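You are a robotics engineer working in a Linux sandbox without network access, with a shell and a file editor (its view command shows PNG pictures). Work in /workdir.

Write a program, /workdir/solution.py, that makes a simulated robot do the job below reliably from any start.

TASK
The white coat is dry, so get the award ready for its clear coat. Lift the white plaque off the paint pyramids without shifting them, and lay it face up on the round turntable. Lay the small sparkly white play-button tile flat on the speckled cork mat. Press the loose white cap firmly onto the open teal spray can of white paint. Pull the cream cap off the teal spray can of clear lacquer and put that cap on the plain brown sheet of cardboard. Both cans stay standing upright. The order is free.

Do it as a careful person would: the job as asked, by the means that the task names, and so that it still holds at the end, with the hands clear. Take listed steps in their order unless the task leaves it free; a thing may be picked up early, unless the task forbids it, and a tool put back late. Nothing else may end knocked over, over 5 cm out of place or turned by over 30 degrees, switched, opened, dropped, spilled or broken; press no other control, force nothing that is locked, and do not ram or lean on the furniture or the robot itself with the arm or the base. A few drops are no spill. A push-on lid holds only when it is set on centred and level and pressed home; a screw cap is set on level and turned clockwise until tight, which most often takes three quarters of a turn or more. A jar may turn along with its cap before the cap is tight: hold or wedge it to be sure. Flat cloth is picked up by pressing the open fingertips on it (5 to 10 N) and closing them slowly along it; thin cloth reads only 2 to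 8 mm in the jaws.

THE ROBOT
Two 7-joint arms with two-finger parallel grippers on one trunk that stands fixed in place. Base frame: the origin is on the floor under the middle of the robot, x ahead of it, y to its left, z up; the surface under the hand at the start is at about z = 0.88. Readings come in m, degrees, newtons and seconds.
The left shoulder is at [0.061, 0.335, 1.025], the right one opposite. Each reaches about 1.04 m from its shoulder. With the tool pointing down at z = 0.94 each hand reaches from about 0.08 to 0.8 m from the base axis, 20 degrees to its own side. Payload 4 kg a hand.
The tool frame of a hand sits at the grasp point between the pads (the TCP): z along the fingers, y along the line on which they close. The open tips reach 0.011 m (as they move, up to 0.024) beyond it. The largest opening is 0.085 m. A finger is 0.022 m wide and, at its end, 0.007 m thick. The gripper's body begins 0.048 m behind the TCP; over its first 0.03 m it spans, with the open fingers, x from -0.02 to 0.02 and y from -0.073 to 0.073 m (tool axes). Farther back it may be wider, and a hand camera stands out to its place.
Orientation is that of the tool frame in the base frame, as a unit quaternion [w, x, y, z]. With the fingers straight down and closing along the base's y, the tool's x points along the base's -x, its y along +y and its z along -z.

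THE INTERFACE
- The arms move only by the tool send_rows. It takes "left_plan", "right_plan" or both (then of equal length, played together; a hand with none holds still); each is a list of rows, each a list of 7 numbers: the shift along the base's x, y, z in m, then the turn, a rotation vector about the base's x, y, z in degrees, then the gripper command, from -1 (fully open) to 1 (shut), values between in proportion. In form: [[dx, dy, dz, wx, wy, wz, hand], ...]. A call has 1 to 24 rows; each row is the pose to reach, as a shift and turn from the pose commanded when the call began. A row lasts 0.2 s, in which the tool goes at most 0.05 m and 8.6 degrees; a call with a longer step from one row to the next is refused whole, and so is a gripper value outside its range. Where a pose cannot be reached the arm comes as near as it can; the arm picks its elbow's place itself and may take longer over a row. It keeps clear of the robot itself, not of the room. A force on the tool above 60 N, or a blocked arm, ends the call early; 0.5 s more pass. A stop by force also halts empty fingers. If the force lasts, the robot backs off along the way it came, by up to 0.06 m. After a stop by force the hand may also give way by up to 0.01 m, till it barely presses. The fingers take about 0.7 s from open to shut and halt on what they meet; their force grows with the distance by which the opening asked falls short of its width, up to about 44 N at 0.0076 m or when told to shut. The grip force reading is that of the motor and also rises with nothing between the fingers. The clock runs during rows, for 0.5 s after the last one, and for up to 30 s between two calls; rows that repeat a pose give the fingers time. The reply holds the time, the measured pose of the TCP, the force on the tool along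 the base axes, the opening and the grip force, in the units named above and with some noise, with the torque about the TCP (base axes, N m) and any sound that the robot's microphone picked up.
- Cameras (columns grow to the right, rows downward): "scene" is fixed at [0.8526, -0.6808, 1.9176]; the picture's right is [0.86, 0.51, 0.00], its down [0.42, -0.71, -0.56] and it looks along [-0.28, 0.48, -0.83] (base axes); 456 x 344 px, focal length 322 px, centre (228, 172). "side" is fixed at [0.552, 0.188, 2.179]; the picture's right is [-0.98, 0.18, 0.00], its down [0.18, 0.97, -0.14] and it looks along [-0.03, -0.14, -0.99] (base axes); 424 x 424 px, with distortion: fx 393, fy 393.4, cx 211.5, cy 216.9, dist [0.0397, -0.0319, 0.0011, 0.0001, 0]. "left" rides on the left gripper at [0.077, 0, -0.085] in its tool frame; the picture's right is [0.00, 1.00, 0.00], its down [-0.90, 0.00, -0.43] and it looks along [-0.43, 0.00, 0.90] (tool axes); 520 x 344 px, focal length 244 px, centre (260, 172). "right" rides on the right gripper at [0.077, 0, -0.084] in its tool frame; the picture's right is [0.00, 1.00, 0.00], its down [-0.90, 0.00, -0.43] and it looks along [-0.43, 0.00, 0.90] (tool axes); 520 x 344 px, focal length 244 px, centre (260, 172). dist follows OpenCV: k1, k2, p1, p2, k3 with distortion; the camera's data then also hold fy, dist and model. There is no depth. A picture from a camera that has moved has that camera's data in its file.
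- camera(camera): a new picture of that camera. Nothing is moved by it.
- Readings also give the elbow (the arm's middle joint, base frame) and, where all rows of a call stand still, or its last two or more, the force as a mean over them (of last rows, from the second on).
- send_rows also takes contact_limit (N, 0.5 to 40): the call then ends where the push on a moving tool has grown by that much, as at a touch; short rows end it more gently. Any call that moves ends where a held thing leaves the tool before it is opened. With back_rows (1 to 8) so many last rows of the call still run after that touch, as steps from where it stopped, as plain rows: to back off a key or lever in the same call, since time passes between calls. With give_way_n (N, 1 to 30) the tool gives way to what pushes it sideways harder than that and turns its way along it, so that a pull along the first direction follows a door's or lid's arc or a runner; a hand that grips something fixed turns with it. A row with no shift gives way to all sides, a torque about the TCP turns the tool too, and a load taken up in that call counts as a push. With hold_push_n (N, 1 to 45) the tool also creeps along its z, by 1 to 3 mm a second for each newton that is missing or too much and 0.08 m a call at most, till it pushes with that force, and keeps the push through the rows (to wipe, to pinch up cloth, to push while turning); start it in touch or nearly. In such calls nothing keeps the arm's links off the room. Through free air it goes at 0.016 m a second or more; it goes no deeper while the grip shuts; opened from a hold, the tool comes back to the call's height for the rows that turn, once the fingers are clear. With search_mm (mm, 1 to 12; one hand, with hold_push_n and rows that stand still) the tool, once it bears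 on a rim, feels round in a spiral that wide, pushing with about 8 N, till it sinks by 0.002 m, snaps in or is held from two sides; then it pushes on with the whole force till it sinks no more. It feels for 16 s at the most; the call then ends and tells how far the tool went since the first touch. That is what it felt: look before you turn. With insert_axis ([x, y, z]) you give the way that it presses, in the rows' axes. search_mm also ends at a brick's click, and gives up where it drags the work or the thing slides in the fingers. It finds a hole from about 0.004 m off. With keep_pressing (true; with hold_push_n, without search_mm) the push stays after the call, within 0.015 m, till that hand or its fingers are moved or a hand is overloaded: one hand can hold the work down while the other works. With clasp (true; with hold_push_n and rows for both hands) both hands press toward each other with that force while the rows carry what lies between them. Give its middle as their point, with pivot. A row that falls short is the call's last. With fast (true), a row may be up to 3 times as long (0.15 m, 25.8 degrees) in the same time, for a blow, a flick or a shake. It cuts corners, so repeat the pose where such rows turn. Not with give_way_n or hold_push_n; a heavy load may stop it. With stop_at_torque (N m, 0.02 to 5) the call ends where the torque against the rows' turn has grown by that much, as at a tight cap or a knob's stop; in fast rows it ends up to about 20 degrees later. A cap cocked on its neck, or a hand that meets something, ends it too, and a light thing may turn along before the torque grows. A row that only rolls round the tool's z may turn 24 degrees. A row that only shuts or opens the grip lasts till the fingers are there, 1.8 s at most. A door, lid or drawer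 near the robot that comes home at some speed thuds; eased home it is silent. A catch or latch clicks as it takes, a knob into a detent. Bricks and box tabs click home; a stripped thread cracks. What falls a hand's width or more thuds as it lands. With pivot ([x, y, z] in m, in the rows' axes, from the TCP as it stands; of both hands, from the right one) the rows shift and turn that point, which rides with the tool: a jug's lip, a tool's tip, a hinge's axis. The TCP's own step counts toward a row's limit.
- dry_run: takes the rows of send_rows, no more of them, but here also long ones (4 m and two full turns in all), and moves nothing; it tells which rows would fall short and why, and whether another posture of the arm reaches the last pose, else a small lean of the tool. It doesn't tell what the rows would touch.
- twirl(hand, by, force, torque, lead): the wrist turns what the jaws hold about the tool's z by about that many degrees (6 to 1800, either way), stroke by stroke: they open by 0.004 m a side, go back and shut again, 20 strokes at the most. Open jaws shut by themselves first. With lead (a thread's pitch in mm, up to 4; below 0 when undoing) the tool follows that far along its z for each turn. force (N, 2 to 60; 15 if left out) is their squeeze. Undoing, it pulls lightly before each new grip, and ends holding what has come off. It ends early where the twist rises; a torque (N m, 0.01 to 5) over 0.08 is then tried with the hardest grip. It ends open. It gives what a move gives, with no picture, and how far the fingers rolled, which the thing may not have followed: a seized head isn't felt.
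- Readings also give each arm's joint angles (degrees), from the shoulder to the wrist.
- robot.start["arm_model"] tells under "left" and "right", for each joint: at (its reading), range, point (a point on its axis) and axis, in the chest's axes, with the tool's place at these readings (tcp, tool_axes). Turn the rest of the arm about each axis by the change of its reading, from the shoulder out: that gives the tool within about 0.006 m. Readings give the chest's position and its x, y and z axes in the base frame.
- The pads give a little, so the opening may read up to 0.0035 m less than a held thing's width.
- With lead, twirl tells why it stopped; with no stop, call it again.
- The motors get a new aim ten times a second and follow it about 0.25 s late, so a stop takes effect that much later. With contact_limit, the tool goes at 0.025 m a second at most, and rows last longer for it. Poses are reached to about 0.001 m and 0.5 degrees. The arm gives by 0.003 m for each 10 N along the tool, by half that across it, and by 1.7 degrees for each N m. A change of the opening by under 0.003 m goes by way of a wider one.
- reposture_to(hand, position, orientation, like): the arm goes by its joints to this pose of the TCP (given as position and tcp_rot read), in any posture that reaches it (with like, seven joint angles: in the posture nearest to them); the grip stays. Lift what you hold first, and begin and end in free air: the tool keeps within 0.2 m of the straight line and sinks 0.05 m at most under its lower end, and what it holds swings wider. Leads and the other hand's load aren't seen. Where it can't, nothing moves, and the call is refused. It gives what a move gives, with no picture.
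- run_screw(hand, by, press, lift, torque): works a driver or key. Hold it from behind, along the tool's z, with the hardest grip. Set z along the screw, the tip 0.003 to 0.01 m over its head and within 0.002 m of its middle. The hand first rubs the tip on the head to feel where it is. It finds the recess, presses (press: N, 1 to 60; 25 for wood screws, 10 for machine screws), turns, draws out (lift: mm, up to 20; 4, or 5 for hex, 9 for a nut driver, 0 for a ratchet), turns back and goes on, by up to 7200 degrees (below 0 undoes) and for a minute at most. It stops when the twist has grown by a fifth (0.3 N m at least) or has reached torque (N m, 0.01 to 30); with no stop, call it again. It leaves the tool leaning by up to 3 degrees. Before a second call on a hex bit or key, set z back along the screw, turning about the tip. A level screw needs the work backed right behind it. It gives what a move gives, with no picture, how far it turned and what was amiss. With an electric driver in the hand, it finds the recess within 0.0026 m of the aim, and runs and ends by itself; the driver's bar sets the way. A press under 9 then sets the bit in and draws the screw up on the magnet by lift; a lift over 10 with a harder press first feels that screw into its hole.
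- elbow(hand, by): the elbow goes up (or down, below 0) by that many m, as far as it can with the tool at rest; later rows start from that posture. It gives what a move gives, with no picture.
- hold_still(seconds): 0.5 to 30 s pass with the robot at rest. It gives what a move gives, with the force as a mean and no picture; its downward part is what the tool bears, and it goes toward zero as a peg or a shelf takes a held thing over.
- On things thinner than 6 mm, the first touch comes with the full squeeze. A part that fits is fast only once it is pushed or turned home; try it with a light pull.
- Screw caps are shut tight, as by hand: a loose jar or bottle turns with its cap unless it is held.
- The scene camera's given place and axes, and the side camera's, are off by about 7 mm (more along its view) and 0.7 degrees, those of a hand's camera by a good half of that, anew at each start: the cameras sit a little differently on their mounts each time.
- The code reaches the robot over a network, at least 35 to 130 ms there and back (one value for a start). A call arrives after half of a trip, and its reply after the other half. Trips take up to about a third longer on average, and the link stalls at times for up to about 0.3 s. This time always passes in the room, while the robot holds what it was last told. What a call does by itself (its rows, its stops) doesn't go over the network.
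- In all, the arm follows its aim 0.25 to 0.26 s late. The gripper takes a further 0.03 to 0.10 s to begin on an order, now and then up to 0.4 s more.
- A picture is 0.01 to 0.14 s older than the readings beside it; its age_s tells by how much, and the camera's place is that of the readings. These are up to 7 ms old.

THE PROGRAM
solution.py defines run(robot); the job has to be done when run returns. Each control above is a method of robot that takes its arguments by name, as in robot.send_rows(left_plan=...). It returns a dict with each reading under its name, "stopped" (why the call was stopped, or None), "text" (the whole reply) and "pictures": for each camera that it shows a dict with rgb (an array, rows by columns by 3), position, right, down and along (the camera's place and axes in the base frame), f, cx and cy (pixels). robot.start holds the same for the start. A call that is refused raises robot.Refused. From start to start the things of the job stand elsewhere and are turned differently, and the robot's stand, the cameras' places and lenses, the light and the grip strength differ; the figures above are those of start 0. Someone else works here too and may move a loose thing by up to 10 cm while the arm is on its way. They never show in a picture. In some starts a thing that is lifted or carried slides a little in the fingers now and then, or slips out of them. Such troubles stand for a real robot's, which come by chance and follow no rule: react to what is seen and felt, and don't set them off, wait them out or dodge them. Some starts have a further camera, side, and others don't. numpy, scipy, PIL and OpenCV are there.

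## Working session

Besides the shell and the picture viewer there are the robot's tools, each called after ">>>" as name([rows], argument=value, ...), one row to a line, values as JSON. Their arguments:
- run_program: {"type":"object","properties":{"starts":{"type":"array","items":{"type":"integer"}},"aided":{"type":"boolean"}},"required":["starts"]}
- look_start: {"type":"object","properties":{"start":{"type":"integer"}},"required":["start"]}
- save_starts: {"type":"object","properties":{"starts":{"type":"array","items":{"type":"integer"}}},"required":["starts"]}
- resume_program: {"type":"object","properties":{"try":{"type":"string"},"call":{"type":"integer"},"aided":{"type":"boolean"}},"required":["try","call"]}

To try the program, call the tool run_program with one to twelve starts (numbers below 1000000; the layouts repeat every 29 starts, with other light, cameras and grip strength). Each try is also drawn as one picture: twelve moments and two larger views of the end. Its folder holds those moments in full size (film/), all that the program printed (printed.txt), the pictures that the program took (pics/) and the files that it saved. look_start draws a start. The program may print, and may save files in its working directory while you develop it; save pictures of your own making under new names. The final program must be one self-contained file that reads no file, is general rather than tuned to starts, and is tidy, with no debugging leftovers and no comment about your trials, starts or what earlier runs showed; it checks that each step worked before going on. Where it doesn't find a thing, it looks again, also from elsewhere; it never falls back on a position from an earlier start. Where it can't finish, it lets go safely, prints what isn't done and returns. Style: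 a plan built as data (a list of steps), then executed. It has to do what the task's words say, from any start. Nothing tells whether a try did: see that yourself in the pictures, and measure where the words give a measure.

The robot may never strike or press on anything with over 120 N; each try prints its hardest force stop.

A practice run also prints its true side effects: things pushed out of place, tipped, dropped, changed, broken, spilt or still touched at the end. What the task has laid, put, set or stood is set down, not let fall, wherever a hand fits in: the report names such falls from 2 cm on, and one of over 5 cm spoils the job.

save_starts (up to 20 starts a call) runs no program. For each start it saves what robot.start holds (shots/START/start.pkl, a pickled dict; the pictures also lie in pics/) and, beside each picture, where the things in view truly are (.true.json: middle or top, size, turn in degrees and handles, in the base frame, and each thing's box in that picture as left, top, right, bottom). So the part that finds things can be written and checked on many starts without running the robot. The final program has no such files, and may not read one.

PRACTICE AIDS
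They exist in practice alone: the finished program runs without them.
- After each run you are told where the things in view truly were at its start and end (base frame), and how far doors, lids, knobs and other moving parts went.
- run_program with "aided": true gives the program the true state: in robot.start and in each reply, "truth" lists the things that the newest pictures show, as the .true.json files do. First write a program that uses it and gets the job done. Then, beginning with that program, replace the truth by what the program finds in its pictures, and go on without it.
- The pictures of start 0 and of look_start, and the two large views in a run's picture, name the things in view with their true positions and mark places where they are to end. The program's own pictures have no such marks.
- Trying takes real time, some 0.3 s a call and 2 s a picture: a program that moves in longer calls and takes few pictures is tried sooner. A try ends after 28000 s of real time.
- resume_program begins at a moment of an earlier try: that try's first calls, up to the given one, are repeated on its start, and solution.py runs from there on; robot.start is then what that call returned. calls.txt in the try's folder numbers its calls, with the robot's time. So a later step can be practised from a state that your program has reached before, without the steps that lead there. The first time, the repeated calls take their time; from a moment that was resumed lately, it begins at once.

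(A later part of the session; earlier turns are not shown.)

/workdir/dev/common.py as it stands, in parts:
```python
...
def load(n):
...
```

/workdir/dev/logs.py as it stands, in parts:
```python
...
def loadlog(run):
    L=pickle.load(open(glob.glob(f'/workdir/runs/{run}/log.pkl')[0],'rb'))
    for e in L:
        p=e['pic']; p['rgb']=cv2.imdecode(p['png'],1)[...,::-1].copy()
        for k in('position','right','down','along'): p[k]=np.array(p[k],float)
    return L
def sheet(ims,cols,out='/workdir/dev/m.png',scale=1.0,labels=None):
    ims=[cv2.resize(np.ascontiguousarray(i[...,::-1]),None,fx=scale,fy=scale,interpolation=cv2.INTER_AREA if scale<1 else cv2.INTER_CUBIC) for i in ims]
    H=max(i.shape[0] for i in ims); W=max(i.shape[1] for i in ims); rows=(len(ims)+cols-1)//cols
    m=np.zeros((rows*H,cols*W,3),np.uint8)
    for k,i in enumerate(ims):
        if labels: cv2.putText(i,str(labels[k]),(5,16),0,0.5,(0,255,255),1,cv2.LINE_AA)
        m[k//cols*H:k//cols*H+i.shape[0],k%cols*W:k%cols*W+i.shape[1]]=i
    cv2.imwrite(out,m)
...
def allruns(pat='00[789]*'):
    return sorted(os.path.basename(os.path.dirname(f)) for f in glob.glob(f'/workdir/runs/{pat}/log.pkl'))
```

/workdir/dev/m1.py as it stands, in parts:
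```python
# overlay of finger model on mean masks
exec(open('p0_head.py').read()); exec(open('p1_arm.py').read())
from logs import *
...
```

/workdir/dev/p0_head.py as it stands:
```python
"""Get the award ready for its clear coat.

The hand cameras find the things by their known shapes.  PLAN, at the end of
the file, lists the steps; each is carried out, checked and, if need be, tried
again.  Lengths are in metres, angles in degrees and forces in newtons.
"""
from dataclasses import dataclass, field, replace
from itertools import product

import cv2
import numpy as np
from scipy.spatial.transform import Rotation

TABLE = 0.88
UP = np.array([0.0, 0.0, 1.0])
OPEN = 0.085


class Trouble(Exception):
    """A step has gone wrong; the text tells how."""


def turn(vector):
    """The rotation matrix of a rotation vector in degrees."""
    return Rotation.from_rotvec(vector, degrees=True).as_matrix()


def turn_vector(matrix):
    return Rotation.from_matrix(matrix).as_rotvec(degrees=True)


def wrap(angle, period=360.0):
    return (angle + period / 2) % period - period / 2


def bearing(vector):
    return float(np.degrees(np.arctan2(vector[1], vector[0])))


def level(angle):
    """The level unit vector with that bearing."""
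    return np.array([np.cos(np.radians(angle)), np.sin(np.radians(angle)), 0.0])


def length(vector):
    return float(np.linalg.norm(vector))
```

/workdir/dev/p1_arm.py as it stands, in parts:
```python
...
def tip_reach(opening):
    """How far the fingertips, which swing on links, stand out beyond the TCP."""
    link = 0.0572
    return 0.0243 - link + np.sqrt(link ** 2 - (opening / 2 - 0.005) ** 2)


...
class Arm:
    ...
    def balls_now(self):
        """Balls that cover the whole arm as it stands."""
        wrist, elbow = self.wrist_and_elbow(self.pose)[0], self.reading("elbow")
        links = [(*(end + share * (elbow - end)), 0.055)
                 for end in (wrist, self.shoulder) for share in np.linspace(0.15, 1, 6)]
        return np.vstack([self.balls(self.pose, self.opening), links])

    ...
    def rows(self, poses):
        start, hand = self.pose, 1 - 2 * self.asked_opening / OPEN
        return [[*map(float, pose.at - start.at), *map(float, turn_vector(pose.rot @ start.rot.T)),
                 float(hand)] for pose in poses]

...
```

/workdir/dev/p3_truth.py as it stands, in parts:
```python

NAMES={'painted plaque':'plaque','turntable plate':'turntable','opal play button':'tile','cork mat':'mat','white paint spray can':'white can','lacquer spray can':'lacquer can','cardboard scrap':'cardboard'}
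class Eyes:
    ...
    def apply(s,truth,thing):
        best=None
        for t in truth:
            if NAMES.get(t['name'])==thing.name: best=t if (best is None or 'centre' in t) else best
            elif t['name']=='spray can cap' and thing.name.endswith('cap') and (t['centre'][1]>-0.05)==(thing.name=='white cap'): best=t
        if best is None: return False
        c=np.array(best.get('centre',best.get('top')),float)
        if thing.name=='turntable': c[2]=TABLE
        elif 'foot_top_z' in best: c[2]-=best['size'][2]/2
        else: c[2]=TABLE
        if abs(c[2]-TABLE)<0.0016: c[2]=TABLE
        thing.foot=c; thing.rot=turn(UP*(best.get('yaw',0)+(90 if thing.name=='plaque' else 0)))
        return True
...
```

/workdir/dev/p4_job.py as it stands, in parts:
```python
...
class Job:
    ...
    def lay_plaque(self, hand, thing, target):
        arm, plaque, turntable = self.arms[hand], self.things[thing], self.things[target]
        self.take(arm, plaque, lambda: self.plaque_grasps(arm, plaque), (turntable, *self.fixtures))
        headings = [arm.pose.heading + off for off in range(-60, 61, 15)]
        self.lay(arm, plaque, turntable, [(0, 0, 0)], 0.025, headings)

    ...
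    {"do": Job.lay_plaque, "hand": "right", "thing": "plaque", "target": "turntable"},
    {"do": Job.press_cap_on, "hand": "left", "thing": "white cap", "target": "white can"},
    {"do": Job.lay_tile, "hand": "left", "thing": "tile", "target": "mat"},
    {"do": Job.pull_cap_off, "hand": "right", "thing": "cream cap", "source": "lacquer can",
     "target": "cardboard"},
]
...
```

View /workdir/dev/m.png

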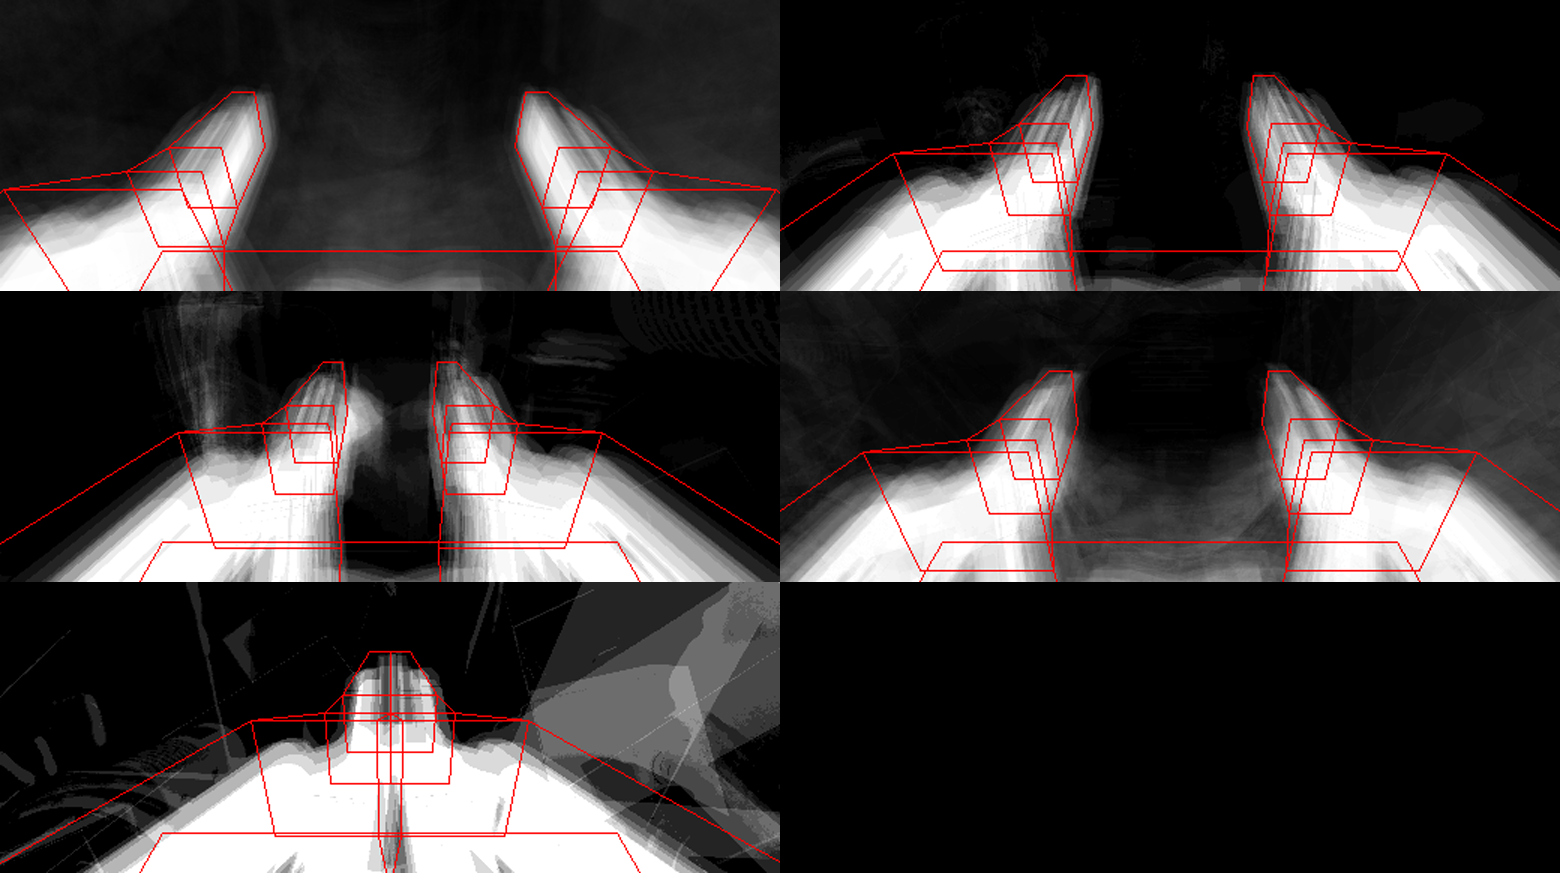

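```bash
cd /workdir/dev; cat > p2_things.py <<'E'


# ---------------------------------------------------------------- the things

def ring(z, a, b=None, squareness=2.0, face=1, middle=0.0, hole=False, wall=True):
    """Points along a level edge, |x/a|^s + |y/b|^s = 1, in a thing's own axes.

    A row holds a point, its tangent, and the normals of the two faces that meet
    there: the wall, and the top (face 1) or the bottom (-1), if there is one.
    """
    b = b or a
    angle = np.linspace(0, 2 * np.pi, 721)
    unit = np.column_stack([np.cos(angle), np.sin(angle)])
    line = unit * (a, b) / np.linalg.norm(unit, squareness, axis=1, keepdims=True)
    way = np.append(0, np.cumsum(np.linalg.norm(np.diff(line, axis=0), axis=1)))
    count = int(np.clip(way[-1] / 0.005, 20, 100))
    picks = np.searchsorted(way, (np.arange(count) + 0.5) * way[-1] / count)
    tangents = np.pad(line[picks + 1] - line[picks - 1], ((0, 0), (0, 1)))
    tangents /= np.linalg.norm(tangents, axis=1, keepdims=True)
    walls = np.cross(tangents, UP) * (-1 if hole else 1) * wall
    points = np.column_stack([line[picks] + (middle, 0), np.full(count, z)])
    return np.stack([points, tangents, walls, np.tile(UP * face, (count, 1))], axis=1)


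@dataclass(eq=False)
class Thing:
    """A box of half sizes `half` or a cylinder of `radius`, with the edges that it shows."""
    name: str
    half: tuple
    radius: float
    height: float
    rings: tuple = ()
    colours: tuple = ()
    foot: np.ndarray = None
    rot: np.ndarray = field(default_factory=lambda: np.eye(3))

    @property
    def yaw(self):
        return bearing(self.rot[:, 0])

    @property
    def lean(self):
        return float(np.degrees(np.arccos(np.clip(self.rot[2, 2], -1, 1))))

    @property
    def middle(self):
        return self.point(z=self.height / 2)

    def point(self, x=0.0, y=0.0, z=0.0):
        return self.foot + self.rot @ [x, y, z]

    def moved(self, step):
        """A copy, shifted by step[:3] and turned about its middle by step[3:]."""
        rot = turn(step[3:]) @ self.rot
        return replace(self, rot=rot, foot=self.middle + step[:3] - rot[:, 2] * self.height / 2)

    def distance(self, points):
        local = (points - self.foot) @ self.rot
        beside = np.abs(local[..., :2]) - self.half
        beside = np.linalg.norm(np.maximum(beside, 0), axis=-1) + np.minimum(beside.max(axis=-1), 0)
        beside -= self.radius
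        beyond = np.maximum(local[..., 2] - self.height, -local[..., 2])
        outside = np.hypot(np.maximum(beside, 0), np.maximum(beyond, 0))
        return outside + np.minimum(np.maximum(beside, beyond), 0)

    def corners(self):
        outline = [np.add(np.multiply(self.half, side), self.radius * np.array(side) / length(side))
                   for side in product((-1, 0, 1), repeat=2) if any(side)]
        return np.array([self.point(x, y, z) for x, y in outline for z in (0, self.height)])

    def outline(self, eye):
        """The points and tangents of the edges that face an eye."""
        eye = (eye - self.foot) @ self.rot
        edges = np.concatenate(self.rings)
        toward = eye - edges[:, 0]
        toward /= np.linalg.norm(toward, axis=1, keepdims=True)
        edges = edges[np.einsum("nfk,nk->nf", edges[:, 2:], toward).max(axis=1) > 0.08, :2]
        walled = [rows[0, 0, 2] for rows in self.rings if rows[0, 2].any()]
        if self.radius and length(eye[:2]) > 1.25 * self.radius:
            aside = np.degrees(np.arccos(self.radius / length(eye[:2])))
            flanks = [(self.radius * level(bearing(eye) + side * aside) + UP * z, UP)
                      for side in (-1, 1) for z in np.arange(0.004, max(walled) - 0.002, 0.006)]
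            edges = np.concatenate([edges, flanks])
        return self.foot + edges[:, 0] @ self.rot.T, edges[:, 1] @ self.rot.T


CAN_RIM = 0.156
PYRAMID_HEIGHT = 0.047
WINDOW_MIDDLE, WINDOW_HALF = 0.029, (0.028, 0.0405)


def slab(name, a, b, height, squareness=60.0, more=(), colours=()):
    rings = [ring(height, a, b, squareness), *more]
    if height > 0.01:
        rings.append(ring(0, a, b, squareness, face=-1))
    return Thing(name, (a, b), 0.0, height, rings, colours)


def drum(name, radius, height, more=(), colours=()):
    return Thing(name, (0, 0), radius, height, [ring(height, radius), ring(0, radius, face=-1), *more], colours)


def the_things():
    window = [ring(z, *WINDOW_HALF, 5.0, face, WINDOW_MIDDLE, hole=True) for z, face in ((0.019, 1), (0, -1))]
    return {thing.name: thing for thing in (
        drum("turntable", 0.12, 0.029),
        slab("plaque", 0.089, 0.073, 0.019, more=window),
        slab("mat", 0.115, 0.11, 0.005),
        slab("cardboard", 0.104, 0.1, 0.001),
        slab("tile", 0.045, 0.0325, 0.006, 16.0),
        drum("white can", 0.033, CAN_RIM),
        drum("lacquer can", 0.033, CAN_RIM),
        drum("white cap", 0.0315, 0.05),
        drum("cream cap", 0.0315, 0.05))}
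E
cat > p3_eyes.py <<'E'


# ------------------------------------------------------------------ pictures

def sample(image, pixels):
    """The image at a two-dimensional array of pixel positions."""
    return cv2.remap(image, (pixels - 0.5).astype(np.float32), None, cv2.INTER_LINEAR,
                     borderMode=cv2.BORDER_REPLICATE)


def gripper_hulls(opening):
    """Sets of points in the tool frame whose convex hulls cover the gripper."""
    tip, pad = tip_reach(opening), opening / 2
    cuts = [(0.011, pad, pad + 0.007, tip), (0.011, pad, pad + 0.0135, tip - 0.024),
            (0.013, pad, pad + 0.017, tip - 0.034), (0.017, pad - 0.003, pad + 0.031, tip - 0.045),
            (0.02, 0.006 + pad / 4, 0.066 + pad / 4, -0.06)]
    hulls = [list(product((-0.023, 0.023), (-0.03, 0.03), (-0.0535, -0.07)))]
    for side in (-1, 1):
        faces = [list(product((-x, x), (side * y, side * y_out), (z,))) for x, y, y_out, z in cuts]
        hulls += [near + far for near, far in zip(faces, faces[1:])]
    return hulls


class View:
    """A hand camera's picture.  `mount` corrects the camera's given place and axes."""
    REACH = 14

    def __init__(self, picture, mount, hand_hulls, other_arm, blockers):
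        self.shades = np.log(np.asarray(picture["rgb"], np.float32) + 16)
        self.given_eye = np.array(picture["position"], float)
        self.given_axes = np.column_stack([picture[key] for key in ("right", "down", "along")])
        self.focal, self.centre = picture["f"], np.array([picture["cx"], picture["cy"]])
        self.mount, self.other_arm, self.blockers = mount, other_arm, blockers
        self.usable = np.zeros(self.shades.shape[:2], np.uint8)
        self.usable[2:-2, 2:-2] = 255
        for hull in hand_hulls:
            corners = cv2.convexHull(self.pixels(hull).astype(np.int32))
            cv2.fillConvexPoly(self.usable, corners, 0)
            cv2.polylines(self.usable, [corners], True, 0, 9 if mount.any() else 19)

    @property
    def eye(self):
        return self.given_eye + self.given_axes @ self.mount[:3]

    @property
    def axes(self):
        return self.given_axes @ turn(self.mount[3:])

    def pixels(self, points):
        local = (points - self.eye) @ self.axes
        return self.centre + self.focal * local[..., :2] / np.maximum(local[..., 2:], 1e-3)

    def shows(self, points, of):
        """Which of these points of a thing are in the picture, with nothing known before them."""
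        shown = sample(self.usable, self.pixels(points)[None])[0] > 250
        rays = points - self.eye
        reach = np.linalg.norm(rays, axis=1, keepdims=True)
        rays /= reach
        balls = self.other_arm[:, :3] - self.eye
        along = rays @ balls.T
        missed = np.sum(balls ** 2, axis=1) - along ** 2 > (self.other_arm[:, 3] + 0.004) ** 2
        shown &= np.all(missed | (along < 0) | (along > reach), axis=1)
        for blocker in self.blockers:
            if blocker.name != of.name and shown.any():
                size = length(blocker.corners()[0] - blocker.middle)
                depths = (rays @ (blocker.middle - self.eye))[:, None] + np.linspace(-size, size, 25)
                gaps = blocker.distance(self.eye + rays[:, None] * depths[..., None])
                shown &= ~np.any((gaps < 0.002) & (depths > 0) & (depths < reach - 0.008), axis=1)
        return shown

    def edges(self, thing):
        """What the picture shows across a thing's outline.

        For each point in view: how a step of the thing, and one of the mount, moves it
        across the outline (in pixels), and the strength and exact place of each edge
        that lies within REACH pixels.
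        """
        points, tangents = thing.outline(self.eye)
        shown = self.shows(points, thing)
        points, tangents = points[shown], tangents[shown]
        if not len(points):
            return np.zeros((0, 6)), np.zeros((0, 6)), *np.zeros((2, 0, 2 * self.REACH + 1))
        pixels = self.pixels(points)
        slopes = np.stack([self.pixels(points + step) - pixels for step in 1e-5 * np.eye(3)], 2) / 1e-5
        along = np.einsum("npk,nk->np", slopes, tangents)
        along /= np.linalg.norm(along, axis=1, keepdims=True)
        across = along[:, ::-1] * (1, -1)
        offsets = np.arange(-self.REACH - 2, self.REACH + 3)
        grid = (pixels[:, None, None] + np.arange(-3, 4)[:, None, None] * along[:, None, None]
                + offsets[:, None] * across[:, None, None])
        patches = sample(self.shades, grid.reshape(len(points), -1, 2)).reshape(*grid.shape[:3], 3)
        step = np.linalg.norm((patches[:, :, 2:] - patches[:, :, :-2]).mean(axis=1), axis=2)
        clutter = np.linalg.norm(patches[:, 2:, 1:-1] - patches[:, :-2, 1:-1], axis=3).mean(axis=1)
        before, at, after = step[:, :-2], step[:, 1:-1], step[:, 2:]
        sharp = np.maximum(at - minimum_filter1d(step, 7, axis=1)[:, 1:-1], 0)
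        strength = sharp / (sharp + clutter[:, 1:-1] + 0.03) * ((at >= before) & (at > after))
        strength *= sample(self.usable, grid[:, 3, 2:-2]) > 0
        place = offsets[2:-2] + np.clip((after - before) / (2 * (2 * at - before - after) + 1e-9), -0.5, 0.5)
        push = np.einsum("npk,np->nk", slopes, across)
        by_thing = np.hstack([push, np.radians(np.cross(points - thing.middle, push))])
        by_mount = -np.hstack([push @ self.axes, np.radians(np.cross(points - self.eye, push)) @ self.axes])
        return by_thing, by_mount, strength, place


# ------------------------------------------------------------ fitting shapes

def all_edges(thing, views):
    return [np.concatenate(parts) for parts in zip(*(view.edges(thing) for view in views))]


def nearest_edges(strength, place, width):
    """For each point the weight and place of the edge that most likely belongs to it."""
    weights = strength * np.exp(-0.5 * (place / width) ** 2)
    best = np.arange(len(weights)), weights.argmax(axis=1)
    return weights[best], place[best]


def settle(thing, views, freedom):
    """The thing, moved onto the edges near it.  The rows of `freedom` are likely steps."""
    dice = np.random.default_rng(0)
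    for share, width in ((1.0, 2.5), (0.35, 1.5), (0.12, 1.0)):
        by_thing, _, strength, place = all_edges(thing, views)
        if len(by_thing) < 8:
            return thing
        offsets = np.arange(-2 * View.REACH, 2 * View.REACH + 1) / 2
        fit = np.max(strength[..., None] * np.exp(-0.5 * ((place[..., None] - offsets) / width) ** 2), axis=1)
        steps = np.vstack([np.zeros(6), share * dice.normal(size=(300 * len(freedom), len(freedom))) @ freedom])
        columns = np.clip(np.rint(2 * (steps @ by_thing.T + View.REACH)), 0, len(offsets) - 1).astype(int)
        thing = thing.moved(steps[fit[np.arange(len(fit)), columns].sum(axis=1).argmax()])
    for width in (1.5, 1.0):
        by_thing, _, strength, place = all_edges(thing, views)
        weights, offsets = nearest_edges(strength, place, width)
        slopes = by_thing @ freedom.T
        step = np.linalg.solve(slopes.T * weights @ slopes + np.eye(len(freedom)), slopes.T @ (weights * offsets))
        thing = thing.moved(step @ freedom)
    return thing


def flat_freedom(thing, shift, angle):
    steps = np.diag([shift, shift, 0, 0, 0, angle])
    return steps[[0, 1]] if thing.radius and thing.lean % 180 < 1 else steps[[0, 1, 5]]
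E
sed -i 's/^from scipy.spatial.transform import Rotation/from scipy.ndimage import minimum_filter1d\nfrom scipy.spatial.transform import Rotation/' p0_head.py
cat > harness.py <<'E'
for f in('p0_head.py','p1_arm.py','p2_things.py','p3_eyes.py'): exec(compile(open('/workdir/dev/'+f).read(),f,'exec'))
from logs import *
np.set_printoptions(precision=4,suppress=True,linewidth=200)
NAMES={'painted plaque':'plaque','turntable plate':'turntable','opal play button':'tile','cork mat':'mat','white paint spray can':'white can','lacquer spray can':'lacquer can','cardboard scrap':'cardboard'}
class FakeLink:
    def __init__(s,read): s.readings=read
def truth_of(e,prev=None):
    """name -> Thing at its true pose"""
    T=the_things(); out={}
    for t in e['truth'] or []:
        n=NAMES.get(t['name'])
        if t['name']=='spray can cap':
            if t['centre'][1]<-0.85: continue
            n='white cap' if t['centre'][1]>-0.09 else 'cream cap'
        if n is None: continue
        if n in out and 'centre' not in t: continue
        th=replace(T[n]); c=np.array(t.get('centre',t.get('top')),float)
        if n=='turntable': c[2]=TABLE
        elif 'foot_top_z' in t: c[2]-=t['size'][2]/2
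        else: c[2]=TABLE
        if abs(c[2]-TABLE)<0.0016: c[2]=TABLE
        th.foot=c; th.rot=turn(UP*(t.get('yaw',0)+(90 if n=='plaque' else 0))); th.tilt=t.get('tilt',0)
        out[n]=th
    return out
def make_view(e,mounts,blockers=()):
    link=FakeLink(e['read']); arms={n:Arm(link,n) for n in('left','right')}
    arm=arms[e['cam']]; other=arms['left' if e['cam']=='right' else 'right']
    hulls=[arm.position+np.array(h)@arm.rot.T for h in gripper_hulls(arm.opening)]
    v=View(e['pic'],mounts[e['cam']],hulls,other.balls_now(),list(blockers)); v.rgb=e['pic']['rgb']; v.cam=e['cam']; v.arm=arm
    return v
def draw(v,things,scale=2):
    im=cv2.resize(v.rgb,None,fx=scale,fy=scale,interpolation=cv2.INTER_CUBIC)
    for th in things:
        p,_=th.outline(v.eye); sh=v.shows(p,th)
        for q,s in zip(v.pixels(p)*scale,sh):
            if abs(q).max()<5000: cv2.circle(im,(int(q[0]),int(q[1])),1,(255,0,0) if s else (0,0,255),-1)
    return im
E
cat > m2.py <<'E'
exec(open('harness.py').read())
import time
CAL={}
for r in allruns():
    L=loadlog(r); mounts={h:np.zeros(6) for h in('left','right')}; t0=time.time()
    for h in mounts:
        S=[]
        for e in L:
            if e['cam']==h and (e['tag'] is None and ('survey' in e['who'] or e['who']=='start') or ('look<take' in e['who'] and e['tag'] in('plaque','tile','white cap'))):
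                T=truth_of(e); v=make_view(e,mounts,[t for t in T.values() if t.height>0.015])
                S+=[(v,T[n]) for n in('plaque','turntable','tile','white cap') if n in T and T[n].tilt==0]
        prior=1/np.array([.003,.003,.004,.4,.4,.4])**2
        for w in(5,4,3,2,1.5,1.2,1,1):
            A=np.diag(prior); b=-prior*mounts[h]; E=[]
            for v,t in S:
                _,J,s,p=v.edges(t)
                if len(J)==0: continue
                wt,o=nearest_edges(s,p,w); A+=J.T*wt@J/w**2; b+=J.T@(wt*o)/w**2; E.append(np.c_[wt,o])
            mounts[h]+=np.linalg.solve(A,b)
        E=np.vstack(E); print(r,h,mounts[h][:3]*1000,mounts[h][3:].round(2),'w %.2f rms %.2f'%(E[:,0].mean(),np.sqrt((E[:,0]*E[:,1]**2).sum()/E[:,0].sum())),round(time.time()-t0,1))
    CAL[r]=mounts
pickle.dump(CAL,open('cal.pkl','wb'))
E
python3 m2.py
```

```text
007_start0 left [2.4722 4.0482 5.2072] [ 0.17 -0.43 -0.23] w 0.70 rms 0.46 1.8
007_start0 right [3.9973 1.2912 3.4873] [-0.02 -0.36 -0.59] w 0.60 rms 0.58 3.6
007_start12 left [ 1.2493  1.1289 -0.1351] [-0.1  -0.1   0.16] w 0.67 rms 0.53 2.4
007_start12 right [-5.3095  0.318  -4.1667] [-0.17  0.2   0.1 ] w 0.61 rms 0.57 4.2
007_start7 left [ -2.2111   3.4819 -16.0283] [-0.28  0.28  0.16] w 0.65 rms 0.57 2.0
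007_start7 right [5.1038 1.3928 6.4948] [ 0.76 -0.38 -0.08] w 0.39 rms 0.76 3.1
007_start9 left [-0.2374  1.4924  1.723 ] [-0.05 -0.27  0.04] w 0.63 rms 0.59 1.2
007_start9 right [-0.3061  0.5686 -6.6718] [-0.34 -0.43 -0.12] w 0.63 rms 0.54 2.7
008_start14 left [-2.2548 -0.9123 -3.2679] [-0.33  0.04 -0.33] w 0.68 rms 0.47 1.8
008_start14 right [ 0.2219  2.9179 -1.0738] [0.04 0.08 0.14] w 0.62 rms 0.55 3.5
008_start15 left [-1.6292 -2.7933 -6.4515] [ 0.15 -0.1  -0.17] w 0.69 rms 0.46 1.6
008_start15 right [-2.0468 -1.3135  6.4314] [ 0.06 -0.21  0.13] w 0.64 rms 0.52 3.0
008_start17 left [-1.0951  0.2133 -6.2603] [-0.18  0.09 -0.23] w 0.60 rms 0.67 1.6
008_start17 right [ 2.5851 -1.7082 -6.867 ] [-0.29  0.18  0.09] w 0.63 rms 0.55 3.0
008_start23 left [ -3.8795   2.7643 -12.248 ] [ 0.23  0.29 -0.05] w 0.67 rms 0.52 1.6
008_start23 right [ 2.1911 -0.5966  4.9046] [-0.04  0.03 -0.29] w 0.62 rms 0.55 3.2
008_start26 left [-1.0031 -0.1706 -8.0054] [-0.28 -0.17 -0.01] w 0.65 rms 0.55 1.9
008_start26 right [-5.3977  2.263   2.4999] [ 0.29 -0.12  0.08] w 0.59 rms 0.61 3.8
008_start28 left [-0.2528 -0.5086  5.4171] [ 0.09 -0.73  0.27] w 0.69 rms 0.51 1.6
008_start28 right [-3.1742  4.1374  5.3367] [ 0.15 -0.27  0.35] w 0.62 rms 0.58 3.4
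008_start3 left [ 1.388  -3.0381  3.0796] [-0.05  0.18  0.05] w 0.65 rms 0.53 1.9
008_start3 right [-2.3095  0.2341  1.0302] [-0.31 -0.1   0.23] w 0.64 rms 0.50 3.8
008_start36 left [3.488  0.3628 5.2286] [ 0.2  -0.11  0.3 ] w 0.65 rms 0.56 1.7
008_start36 right [-2.5589  1.1719 -1.8333] [-0.27  0.6   0.23] w 0.64 rms 0.54 3.1
008_start41 left [-1.0684  0.6156 -2.6048] [-0.33  0.29 -0.1 ] w 0.66 rms 0.53 2.3
008_start41 right [ 0.9367 -5.4286 -3.9137] [ 0.2   0.55 -0.  ] w 0.61 rms 0.60 4.1
008_start8 left [0.8818 7.3068 2.11  ] [ 0.23  0.13 -0.26] w 0.67 rms 0.52 1.7
008_start8 right [-4.0199 -0.5983 -2.3681] [ 0.3  -0.12  0.23] w 0.55 rms 0.66 3.4
```

```bash
cd /workdir/dev; cat > m3.py <<'E'
exec(open('harness.py').read())
CAL=pickle.load(open('cal.pkl','rb'))
ims=[]
for r,h in(('008_start14','left'),('007_start0','left'),('008_start23','left')):
    L=loadlog(r); es=[e for e in L if e['cam']==h and 'survey' in e['who']]
    v=make_view(es[0],CAL[r]); mx=np.max([e['pic']['rgb'] for e in es],0)
    S=5; im=cv2.resize((255*(mx/255.)**0.6).astype(np.uint8),None,fx=S,fy=S,interpolation=cv2.INTER_CUBIC)
    o=v.arm.opening; tip=tip_reach(o)
    for s in(-1,1):
        P=np.array([(0.011,s*(o/2+0.007),tip),(0.011,s*o/2,tip),(-0.011,s*o/2,tip),(-0.011,s*o/2,tip-0.036)])
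        uv=v.pixels(v.arm.position+P@v.arm.rot.T)*S
        cv2.polylines(im,[uv.astype(np.int32)],False,(255,0,0),1)
    ims.append(im[195*S:335*S,100*S:420*S])
sheet(ims,1,scale=0.8)
E
python3 m3.py
```

```text
(no output)
```

View /workdir/dev/m.png

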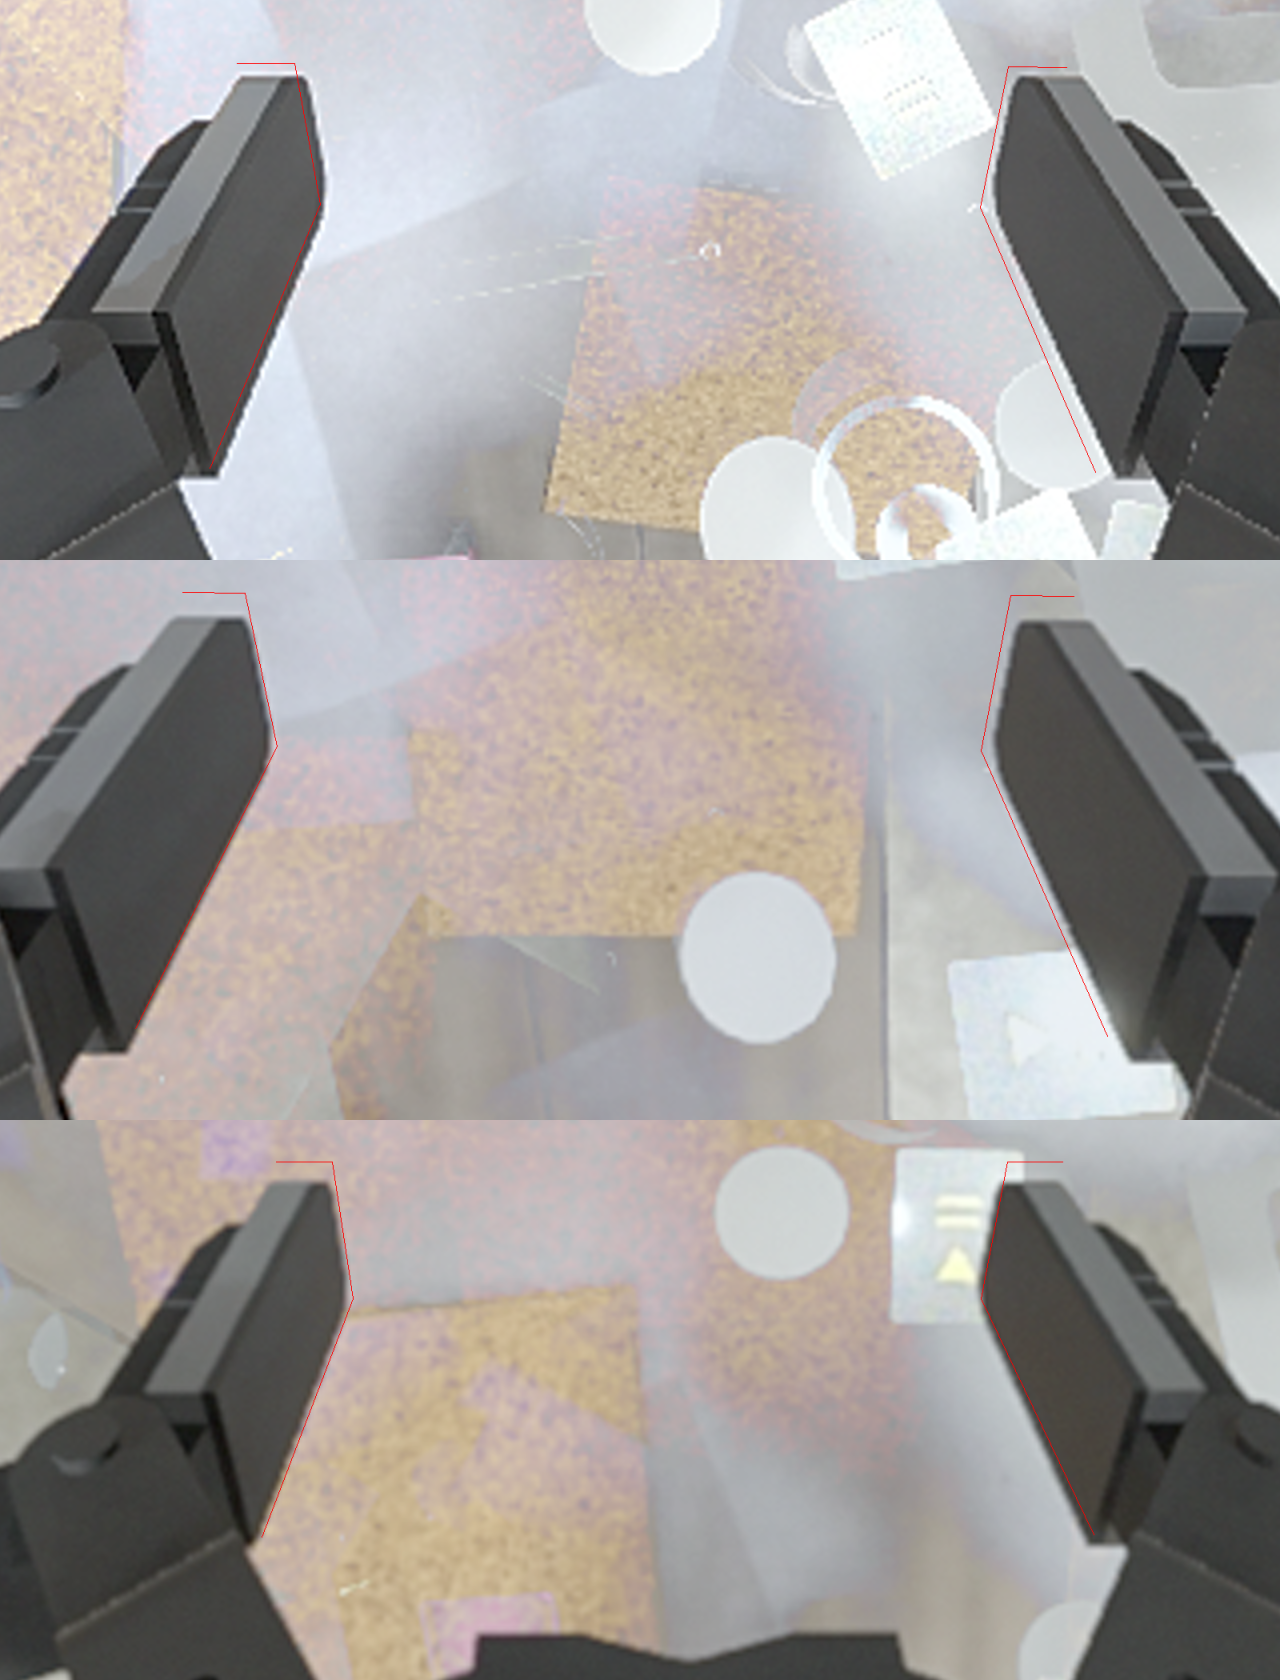

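```bash
cd /workdir/dev; sed -i 's/REACH = 14/REACH = 22/' p3_eyes.py; cat > m4.py <<'E'
exec(open('harness.py').read())
CAL=pickle.load(open('cal.pkl','rb'))
def fingers(arm,g):
    i=arm.opening/2+g[0]; tip=tip_reach(arm.opening)+g[1]; xf,xr,th=0.011+g[2],-0.011+g[3],0.0075+g[4]
    rows=[]
    for s in(-1,1):
        for a,b,n in(((xf,i+0.0015,tip),(xf,i+0.006,tip),6),((0.008,i,tip),(-0.007,i,tip),8),((xr,i,tip-0.005),(xr,i,tip-0.033),12),((xf,i+th,tip-0.002),(xf,i+th,tip-0.009),5)):
            a,b=np.array(a)*(1,s,1),np.array(b)*(1,s,1)
            rows+=[(p,(b-a)/length(b-a),np.zeros(3),-UP) for p in np.linspace(a,b,n)]
    return Thing('fingers',(0,0),0,0,[np.array(rows)],foot=arm.position,rot=arm.rot)
D=[]
for r in allruns():
    L=loadlog(r)
    for h in('left','right'):
        m={h:CAL[r][h].copy()}; S=[]
        for e in L:
            if e['cam']==h and (e['tag'] is None and ('survey' in e['who'] or e['who']=='start') or ('look<take' in e['who'] and e['tag'] in('plaque','tile','white cap'))):
                T=truth_of(e); v=make_view(e,m,[t for t in T.values() if t.height>0.015])
                S+=[(v,T[n]) for n in('plaque','turntable','tile','white cap') if n in T and T[n].tilt==0]
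        es=[e for e in L if e['cam']==h and 'survey' in e['who']]
        e=dict(es[0]); e['pic']=dict(e['pic'],rgb=np.max([x['pic']['rgb'] for x in es],0)); fv=make_view(e,m); fv.usable[:]=255; fv.other_arm=np.zeros((0,4))
        D.append((r,h,m[h],S,fv))
g=np.array([0,-0.002,0,0,0.])
for r,h,m,S,fv in D:
    m[:3]=0; m[3:]=0
    f0=fingers(fv.arm,g); f=f0
    for k in range(2): f=settle(f,[fv],np.hstack([np.diag([.003,.003,.007])@fv.axes.T,np.zeros((3,3))]))
    m[:3]=-(f.foot-f0.foot)@fv.axes
    print(r,h,(m[:3]*1000).round(1),(CAL[r][h][:3]*1000).round(1))
prior=1/np.array([.003,.003,.007,.35,.35,.35])**2
for w in(3,2,1.5,1.2,1,1):
    n=6*len(D)+5; A=np.eye(n)*1e-3; b=np.zeros(n); FE=[]
    A[-5:,-5:]+=np.eye(5)/0.003**2
    for k,(r,h,m,S,fv) in enumerate(D):
        sl=slice(6*k,6*k+6); A[sl,sl]+=np.diag(prior); b[sl]-=prior*m
        for v,t in S:
            _,J,s,p=v.edges(t)
            if len(J)==0: continue
            wt,o=nearest_edges(s,p,w); A[sl,sl]+=J.T*wt@J/w**2; b[sl]+=J.T@(wt*o)/w**2
        f=fingers(fv.arm,g); Jt,J,s,p=fv.edges(f); wt,o=nearest_edges(s,p,w); FE.append(o); wt=wt*8
        P0=f.outline(fv.eye)[0]
        G=np.stack([((fingers(fv.arm,g+d).outline(fv.eye)[0]-P0)*Jt[:,:3]).sum(1)/1e-4 for d in 1e-4*np.eye(5)],1)
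        JJ=np.zeros((len(J),n)); JJ[:,sl]=J; JJ[:,-5:]=G
        A+=JJ.T*wt@JJ/w**2; b+=JJ.T@(wt*o)/w**2
    x=np.linalg.solve(A,b); g+=x[-5:]
    for k,d in enumerate(D): d[2][:]+=x[6*k:6*k+6]
    print(w,g*1000,np.std(FE))
print(np.mean(FE,0).round(2)); print(np.std(FE,0).round(2))
for r,h,m,S,fv in D:
    E=np.vstack([np.c_[nearest_edges(*v.edges(t)[2:],1)] for v,t in S if len(v.edges(t)[0])])
    print(r,h,(m[:3]*1000).round(1),m[3:].round(2),E[:,0].mean().round(2)); CAL[r][h]=m
pickle.dump(CAL,open('cal.pkl','wb'))
print(np.mean([d[2] for d in D],0),np.std([d[2] for d in D],0))
E
python3 m4.py
```

```text
007_start0 left [1.3 4.6 5.4] [2.5 4.  5.2]
007_start0 right [3.3 1.5 1.8] [4.  1.3 3.5]
007_start12 left [ 0.9  0.6 -0.8] [ 1.2  1.1 -0.1]
007_start12 right [-4.9  0.6 -5. ] [-5.3  0.3 -4.2]
007_start7 left [ -0.9   2.2 -16.5] [ -2.2   3.5 -16. ]
007_start7 right [ 3.4 -2.7 10.6] [5.1 1.4 6.5]
007_start9 left [-0.9  1.9  2.1] [-0.2  1.5  1.7]
007_start9 right [-2.1  0.6 -8. ] [-0.3  0.6 -6.7]
008_start14 left [-3.1 -0.2 -4.6] [-2.3 -0.9 -3.3]
008_start14 right [-0.2  4.3 -2.8] [ 0.2  2.9 -1.1]
008_start15 left [-1.3 -4.8 -6.3] [-1.6 -2.8 -6.5]
008_start15 right [-3.6 -2.3  5.2] [-2.  -1.3  6.4]
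008_start17 left [-0.8 -0.7 -5.8] [-1.1  0.2 -6.3]
008_start17 right [ 2.9 -2.2 -7.9] [ 2.6 -1.7 -6.9]
008_start23 left [ -2.5   2.6 -14.1] [ -3.9   2.8 -12.2]
008_start23 right [ 1.8 -1.1  3.5] [ 2.2 -0.6  4.9]
008_start26 left [-1.3 -1.  -9. ] [-1.  -0.2 -8. ]
008_start26 right [-5.9  3.   1.6] [-5.4  2.3  2.5]
008_start28 left [-2.  -2.   4.8] [-0.3 -0.5  5.4]
008_start28 right [-2.2  2.2 -1.8] [-3.2  4.1  5.3]
008_start3 left [-0.1 -1.7  1.7] [ 1.4 -3.   3.1]
008_start3 right [-3.9  0.8  0.7] [-2.3  0.2  1. ]
008_start36 left [1.9 1.  3.2] [3.5 0.4 5.2]
008_start36 right [-1.2  1.3 -2.4] [-2.6  1.2 -1.8]
008_start41 left [-0.3  0.5 -4.1] [-1.1  0.6 -2.6]
008_start41 right [ 2.1 -6.1 -4.8] [ 0.9 -5.4 -3.9]
008_start8 left [0.5 5.7 2.1] [0.9 7.3 2.1]
008_start8 right [-4.5  0.7 -2.3] [-4.  -0.6 -2.4]
3 [ 0.0114 -0.8067 -1.5373  0.537   0.3183] 1.54129475974787
2 [ 0.0872 -0.3878 -2.1815  0.3624  0.5588] 0.741381484086371
1.5 [ 0.1356 -0.2725 -2.3877  0.2565  0.6582] 0.4585529968889628
1.2 [ 0.1759 -0.2143 -2.4709  0.1695  0.6821] 0.3939006804906835
1 [ 0.231  -0.1258 -2.5647  0.0547  0.6996] 0.37964332076414686
1 [ 0.2434 -0.1181 -2.5872  0.0284  0.7048] 0.3641655737346586
[ 0.16  0.09  0.05 -0.02 -0.16 -0.17 -0.23  0.03  0.09  0.08  0.08  0.07  0.06 -0.09 -0.03  0.    0.01  0.01  0.    0.02  0.04  0.04  0.04  0.04  0.06  0.06  0.14  0.08  0.08 -0.11 -0.19 -0.23 -0.16
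 -0.09 -0.03  0.09  0.13  0.28 -0.   -0.06 -0.05 -0.05 -0.06 -0.05  0.09  0.05 -0.01 -0.01  0.11  0.03  0.    0.07  0.03 -0.09 -0.02 -0.1  -0.   -0.08  0.    0.01  0.25  0.42]
[0.27 0.27 0.25 0.25 0.25 0.23 0.18 0.2  0.19 0.18 0.19 0.18 0.18 0.19 0.23 0.22 0.2  0.2  0.18 0.18 0.18 0.17 0.16 0.18 0.18 0.19 0.34 0.36 0.38 0.36 1.13 0.35 0.33 0.21 0.2  0.23 0.21 0.23 0.23
 0.21 0.21 0.22 0.22 0.2  0.22 0.33 0.36 0.33 0.36 0.19 0.24 0.27 0.19 0.5  0.25 0.6  0.2  0.39 0.41 0.42 0.54 1.26]
007_start0 left [1.8 3.7 6.1] [ 0.12 -0.31 -0.2 ] 0.67
007_start0 right [3.9 2.1 3.3] [ 0.08 -0.35 -0.58] 0.6
007_start12 left [0.8 1.5 0.2] [-0.05 -0.03  0.21] 0.67
007_start12 right [-5.4  1.2 -4.4] [-0.03  0.22  0.09] 0.61
007_start7 left [ -1.7   2.3 -15.4] [-0.44  0.23  0.14] 0.65
007_start7 right [ 2.6 -4.  11.8] [-0.03  0.41  0.  ] 0.6
007_start9 left [-0.3  1.1  2.8] [-0.08 -0.24  0.07] 0.6
007_start9 right [-1.1  0.6 -6.8] [-0.34 -0.33 -0.09] 0.62
008_start14 left [-3.7 -0.  -3.8] [-0.2   0.17 -0.28] 0.64
008_start14 right [-0.4  3.7 -1.7] [0.13 0.16 0.19] 0.61
008_start15 left [-1.5 -4.1 -6.2] [-0.04 -0.11 -0.16] 0.66
008_start15 right [-2.7 -1.3  6. ] [ 0.05 -0.13  0.1 ] 0.63
008_start17 left [-2.  -0.  -5.7] [-0.19  0.21 -0.12] 0.59
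008_start17 right [ 2.2 -2.  -6.8] [-0.35  0.23  0.14] 0.63
008_start23 left [ -3.1   1.9 -13. ] [ 0.08  0.17 -0.09] 0.65
008_start23 right [ 1.5 -0.6  4.6] [-0.05  0.12 -0.27] 0.61
008_start26 left [-1.3 -0.8 -7.8] [-0.35 -0.13  0.05] 0.64
008_start26 right [-5.7  2.1  2.4] [ 0.26 -0.08  0.1 ] 0.59
008_start28 left [ 0.2 -1.   5.5] [ 0.02 -0.78  0.24] 0.68
008_start28 right [-2.1  3.4 -0.1] [ 0.03 -0.19  0.31] 0.42
008_start3 left [-0.8 -3.1  3. ] [-0.04  0.39  0.09] 0.61
008_start3 right [-3.3  1.1  0.4] [-0.21  0.04  0.28] 0.62
008_start36 left [2.2 0.5 4.4] [0.24 0.04 0.3 ] 0.64
008_start36 right [-2.7  2.  -1.4] [-0.13  0.58  0.24] 0.62
008_start41 left [-1.3  0.9 -2.8] [-0.28  0.31 -0.08] 0.66
008_start41 right [ 0.5 -4.5 -3.9] [0.32 0.6  0.02] 0.6
008_start8 left [0.5 7.  2.4] [ 0.18  0.19 -0.25] 0.67
008_start8 right [-4.1 -0.2 -1.8] [ 0.36 -0.13  0.21] 0.55
[-0.001   0.0005 -0.001  -0.0339  0.0454  0.0224] [0.0024 0.0025 0.0059 0.205  0.2985 0.2096]
```

```bash
cd /workdir/dev; cat > m5.py <<'E'
exec(open('harness.py').read())
CAL=pickle.load(open('cal.pkl','rb'))
# (r,z) scans of edge strength for round things
def scan(name,rs,zs,sel,maxv=60):
    acc=np.zeros((len(zs),len(rs))); cnt=np.zeros_like(acc); nv=0
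    for r in allruns():
        if r=='008_start28': continue
        L=loadlog(r)
        for e in L:
            if e['cam'] not in('left','right') or not sel(e): continue
            T=truth_of(e)
            if name not in T or T[name].tilt: continue
            v=make_view(e,CAL[r],[t for t in T.values() if t.height>0.015 and not(name.endswith('can') and t.name.endswith('cap') and length((t.foot-T[name].foot)[:2])<0.02)]); th=T[name]
            if length(v.eye-th.point(z=th.height))>0.42: continue
            g=cv2.GaussianBlur(v.shades,(0,0),0.6); gx=cv2.Sobel(g,-1,1,0)/4; gy=cv2.Sobel(g,-1,0,1)/4
            a=np.radians(np.arange(0,360,7.5)); U=np.c_[np.cos(a),np.sin(a),0*a]; Tn=np.c_[-np.sin(a),np.cos(a),0*a]
            R,Z=np.meshgrid(rs,zs); P=th.foot+R.reshape(-1,1,1)*U+Z.reshape(-1,1,1)*UP
            uv=v.pixels(P); t=v.pixels(P+1e-4*Tn)-uv; t/=np.linalg.norm(t,axis=2,keepdims=True)
            X,Y=sample(gx,uv),sample(gy,uv); gn=np.linalg.norm(X*t[...,1:]-Y*t[...,:1],axis=2); gt=np.linalg.norm(X*t[...,:1]+Y*t[...,1:],axis=2)
            ok=(sample(v.usable,uv)>250)&((((v.eye-P)*U).sum(2)>0)|(Z.reshape(-1,1)>th.height-0.004))
            acc+=((gn/(gn+4*gt+0.15))*ok).sum(1).reshape(acc.shape); cnt+=ok.sum(1).reshape(acc.shape); nv+=1
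    m=acc/np.maximum(cnt,1); print(name,nv,m.max())
    from scipy.ndimage import maximum_filter
    for i,j in sorted(zip(*np.nonzero((maximum_filter(m,7)==m)&(m>0.5*m.max()))),key=lambda ij:-m[ij])[:12]: print('  z %.4f r %.4f %.2f'%(zs[i],rs[j],m[i,j]))
    return cv2.resize(cv2.applyColorMap((m/m.max()*255).astype(np.uint8)[::-1],cv2.COLORMAP_INFERNO)[...,::-1],None,fx=2,fy=2)
ims=[scan('white can',np.arange(0.002,0.042,0.0005),np.arange(-0.005,0.215,0.0005),lambda e:e['tag'] in(None,'plaque','white can','white cap') and not('look<press' in e['who'] and 'carry' not in e['who'])),
 scan('lacquer can',np.arange(0.002,0.042,0.0005),np.arange(-0.005,0.215,0.0005),lambda e:e['tag'] in(None,'plaque','lacquer can')),
 scan('white cap',np.arange(0.02,0.042,0.0005),np.arange(-0.01,0.06,0.0005),lambda e:e['tag'] in(None,'plaque','white cap')),
 scan('turntable',np.arange(0.09,0.13,0.0005),np.arange(-0.01,0.04,0.0005),lambda e:e['tag'] in(None,) and 'survey' in e['who'])]
sheet(ims,4)
E
python3 m5.py
```

```text
Traceback (most recent call last):
  File "/workdir/dev/m5.py", line 26, in <module>
    ims=[scan('white can',np.arange(0.002,0.042,0.0005),np.arange(-0.005,0.215,0.0005),lambda e:e['tag'] in(None,'plaque','white can','white cap') and not('look<press' in e['who'] and 'carry' not in e['who'])),
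         ~~~~^^^^^^^^^^^^^^^^^^^^^^^^^^^^^^^^^^^^^^^^^^^^^^^^^^^^^^^^^^^^^^^^^^^^^^^^^^^^^^^^^^^^^^^^^^^^^^^^^^^^^^^^^^^^^^^^^^^^^^^^^^^^^^^^^^^^^^^^^^^^^^^^^^^^^^^^^^^^^^^^^^^^^^^^^^^^^^^^^^^^^^^^^^^^^^^^^^^^
  File "/workdir/dev/m5.py", line 19, in scan
    X,Y=sample(gx,uv),sample(gy,uv); gn=np.linalg.norm(X*t[...,1:]-Y*t[...,:1],axis=2); gt=np.linalg.norm(X*t[...,:1]+Y*t[...,1:],axis=2)
        ~~~~~~^^^^^^^
  File "p3_eyes.py", line 7, in sample
    return cv2.remap(image, (pixels - 0.5).astype(np.float32), None, cv2.INTER_LINEAR,
           ~~~~~~~~~^^^^^^^^^^^^^^^^^^^^^^^^^^^^^^^^^^^^^^^^^^^^^^^^^^^^^^^^^^^^^^^^^^
cv2.error: OpenCV(4.12.0) /io/opencv/modules/imgproc/src/imgwarp.cpp:1713: error: (-215:Assertion failed) dst.cols < SHRT_MAX && dst.rows < SHRT_MAX && src.cols < SHRT_MAX && src.rows < SHRT_MAX in function 'remap'
```

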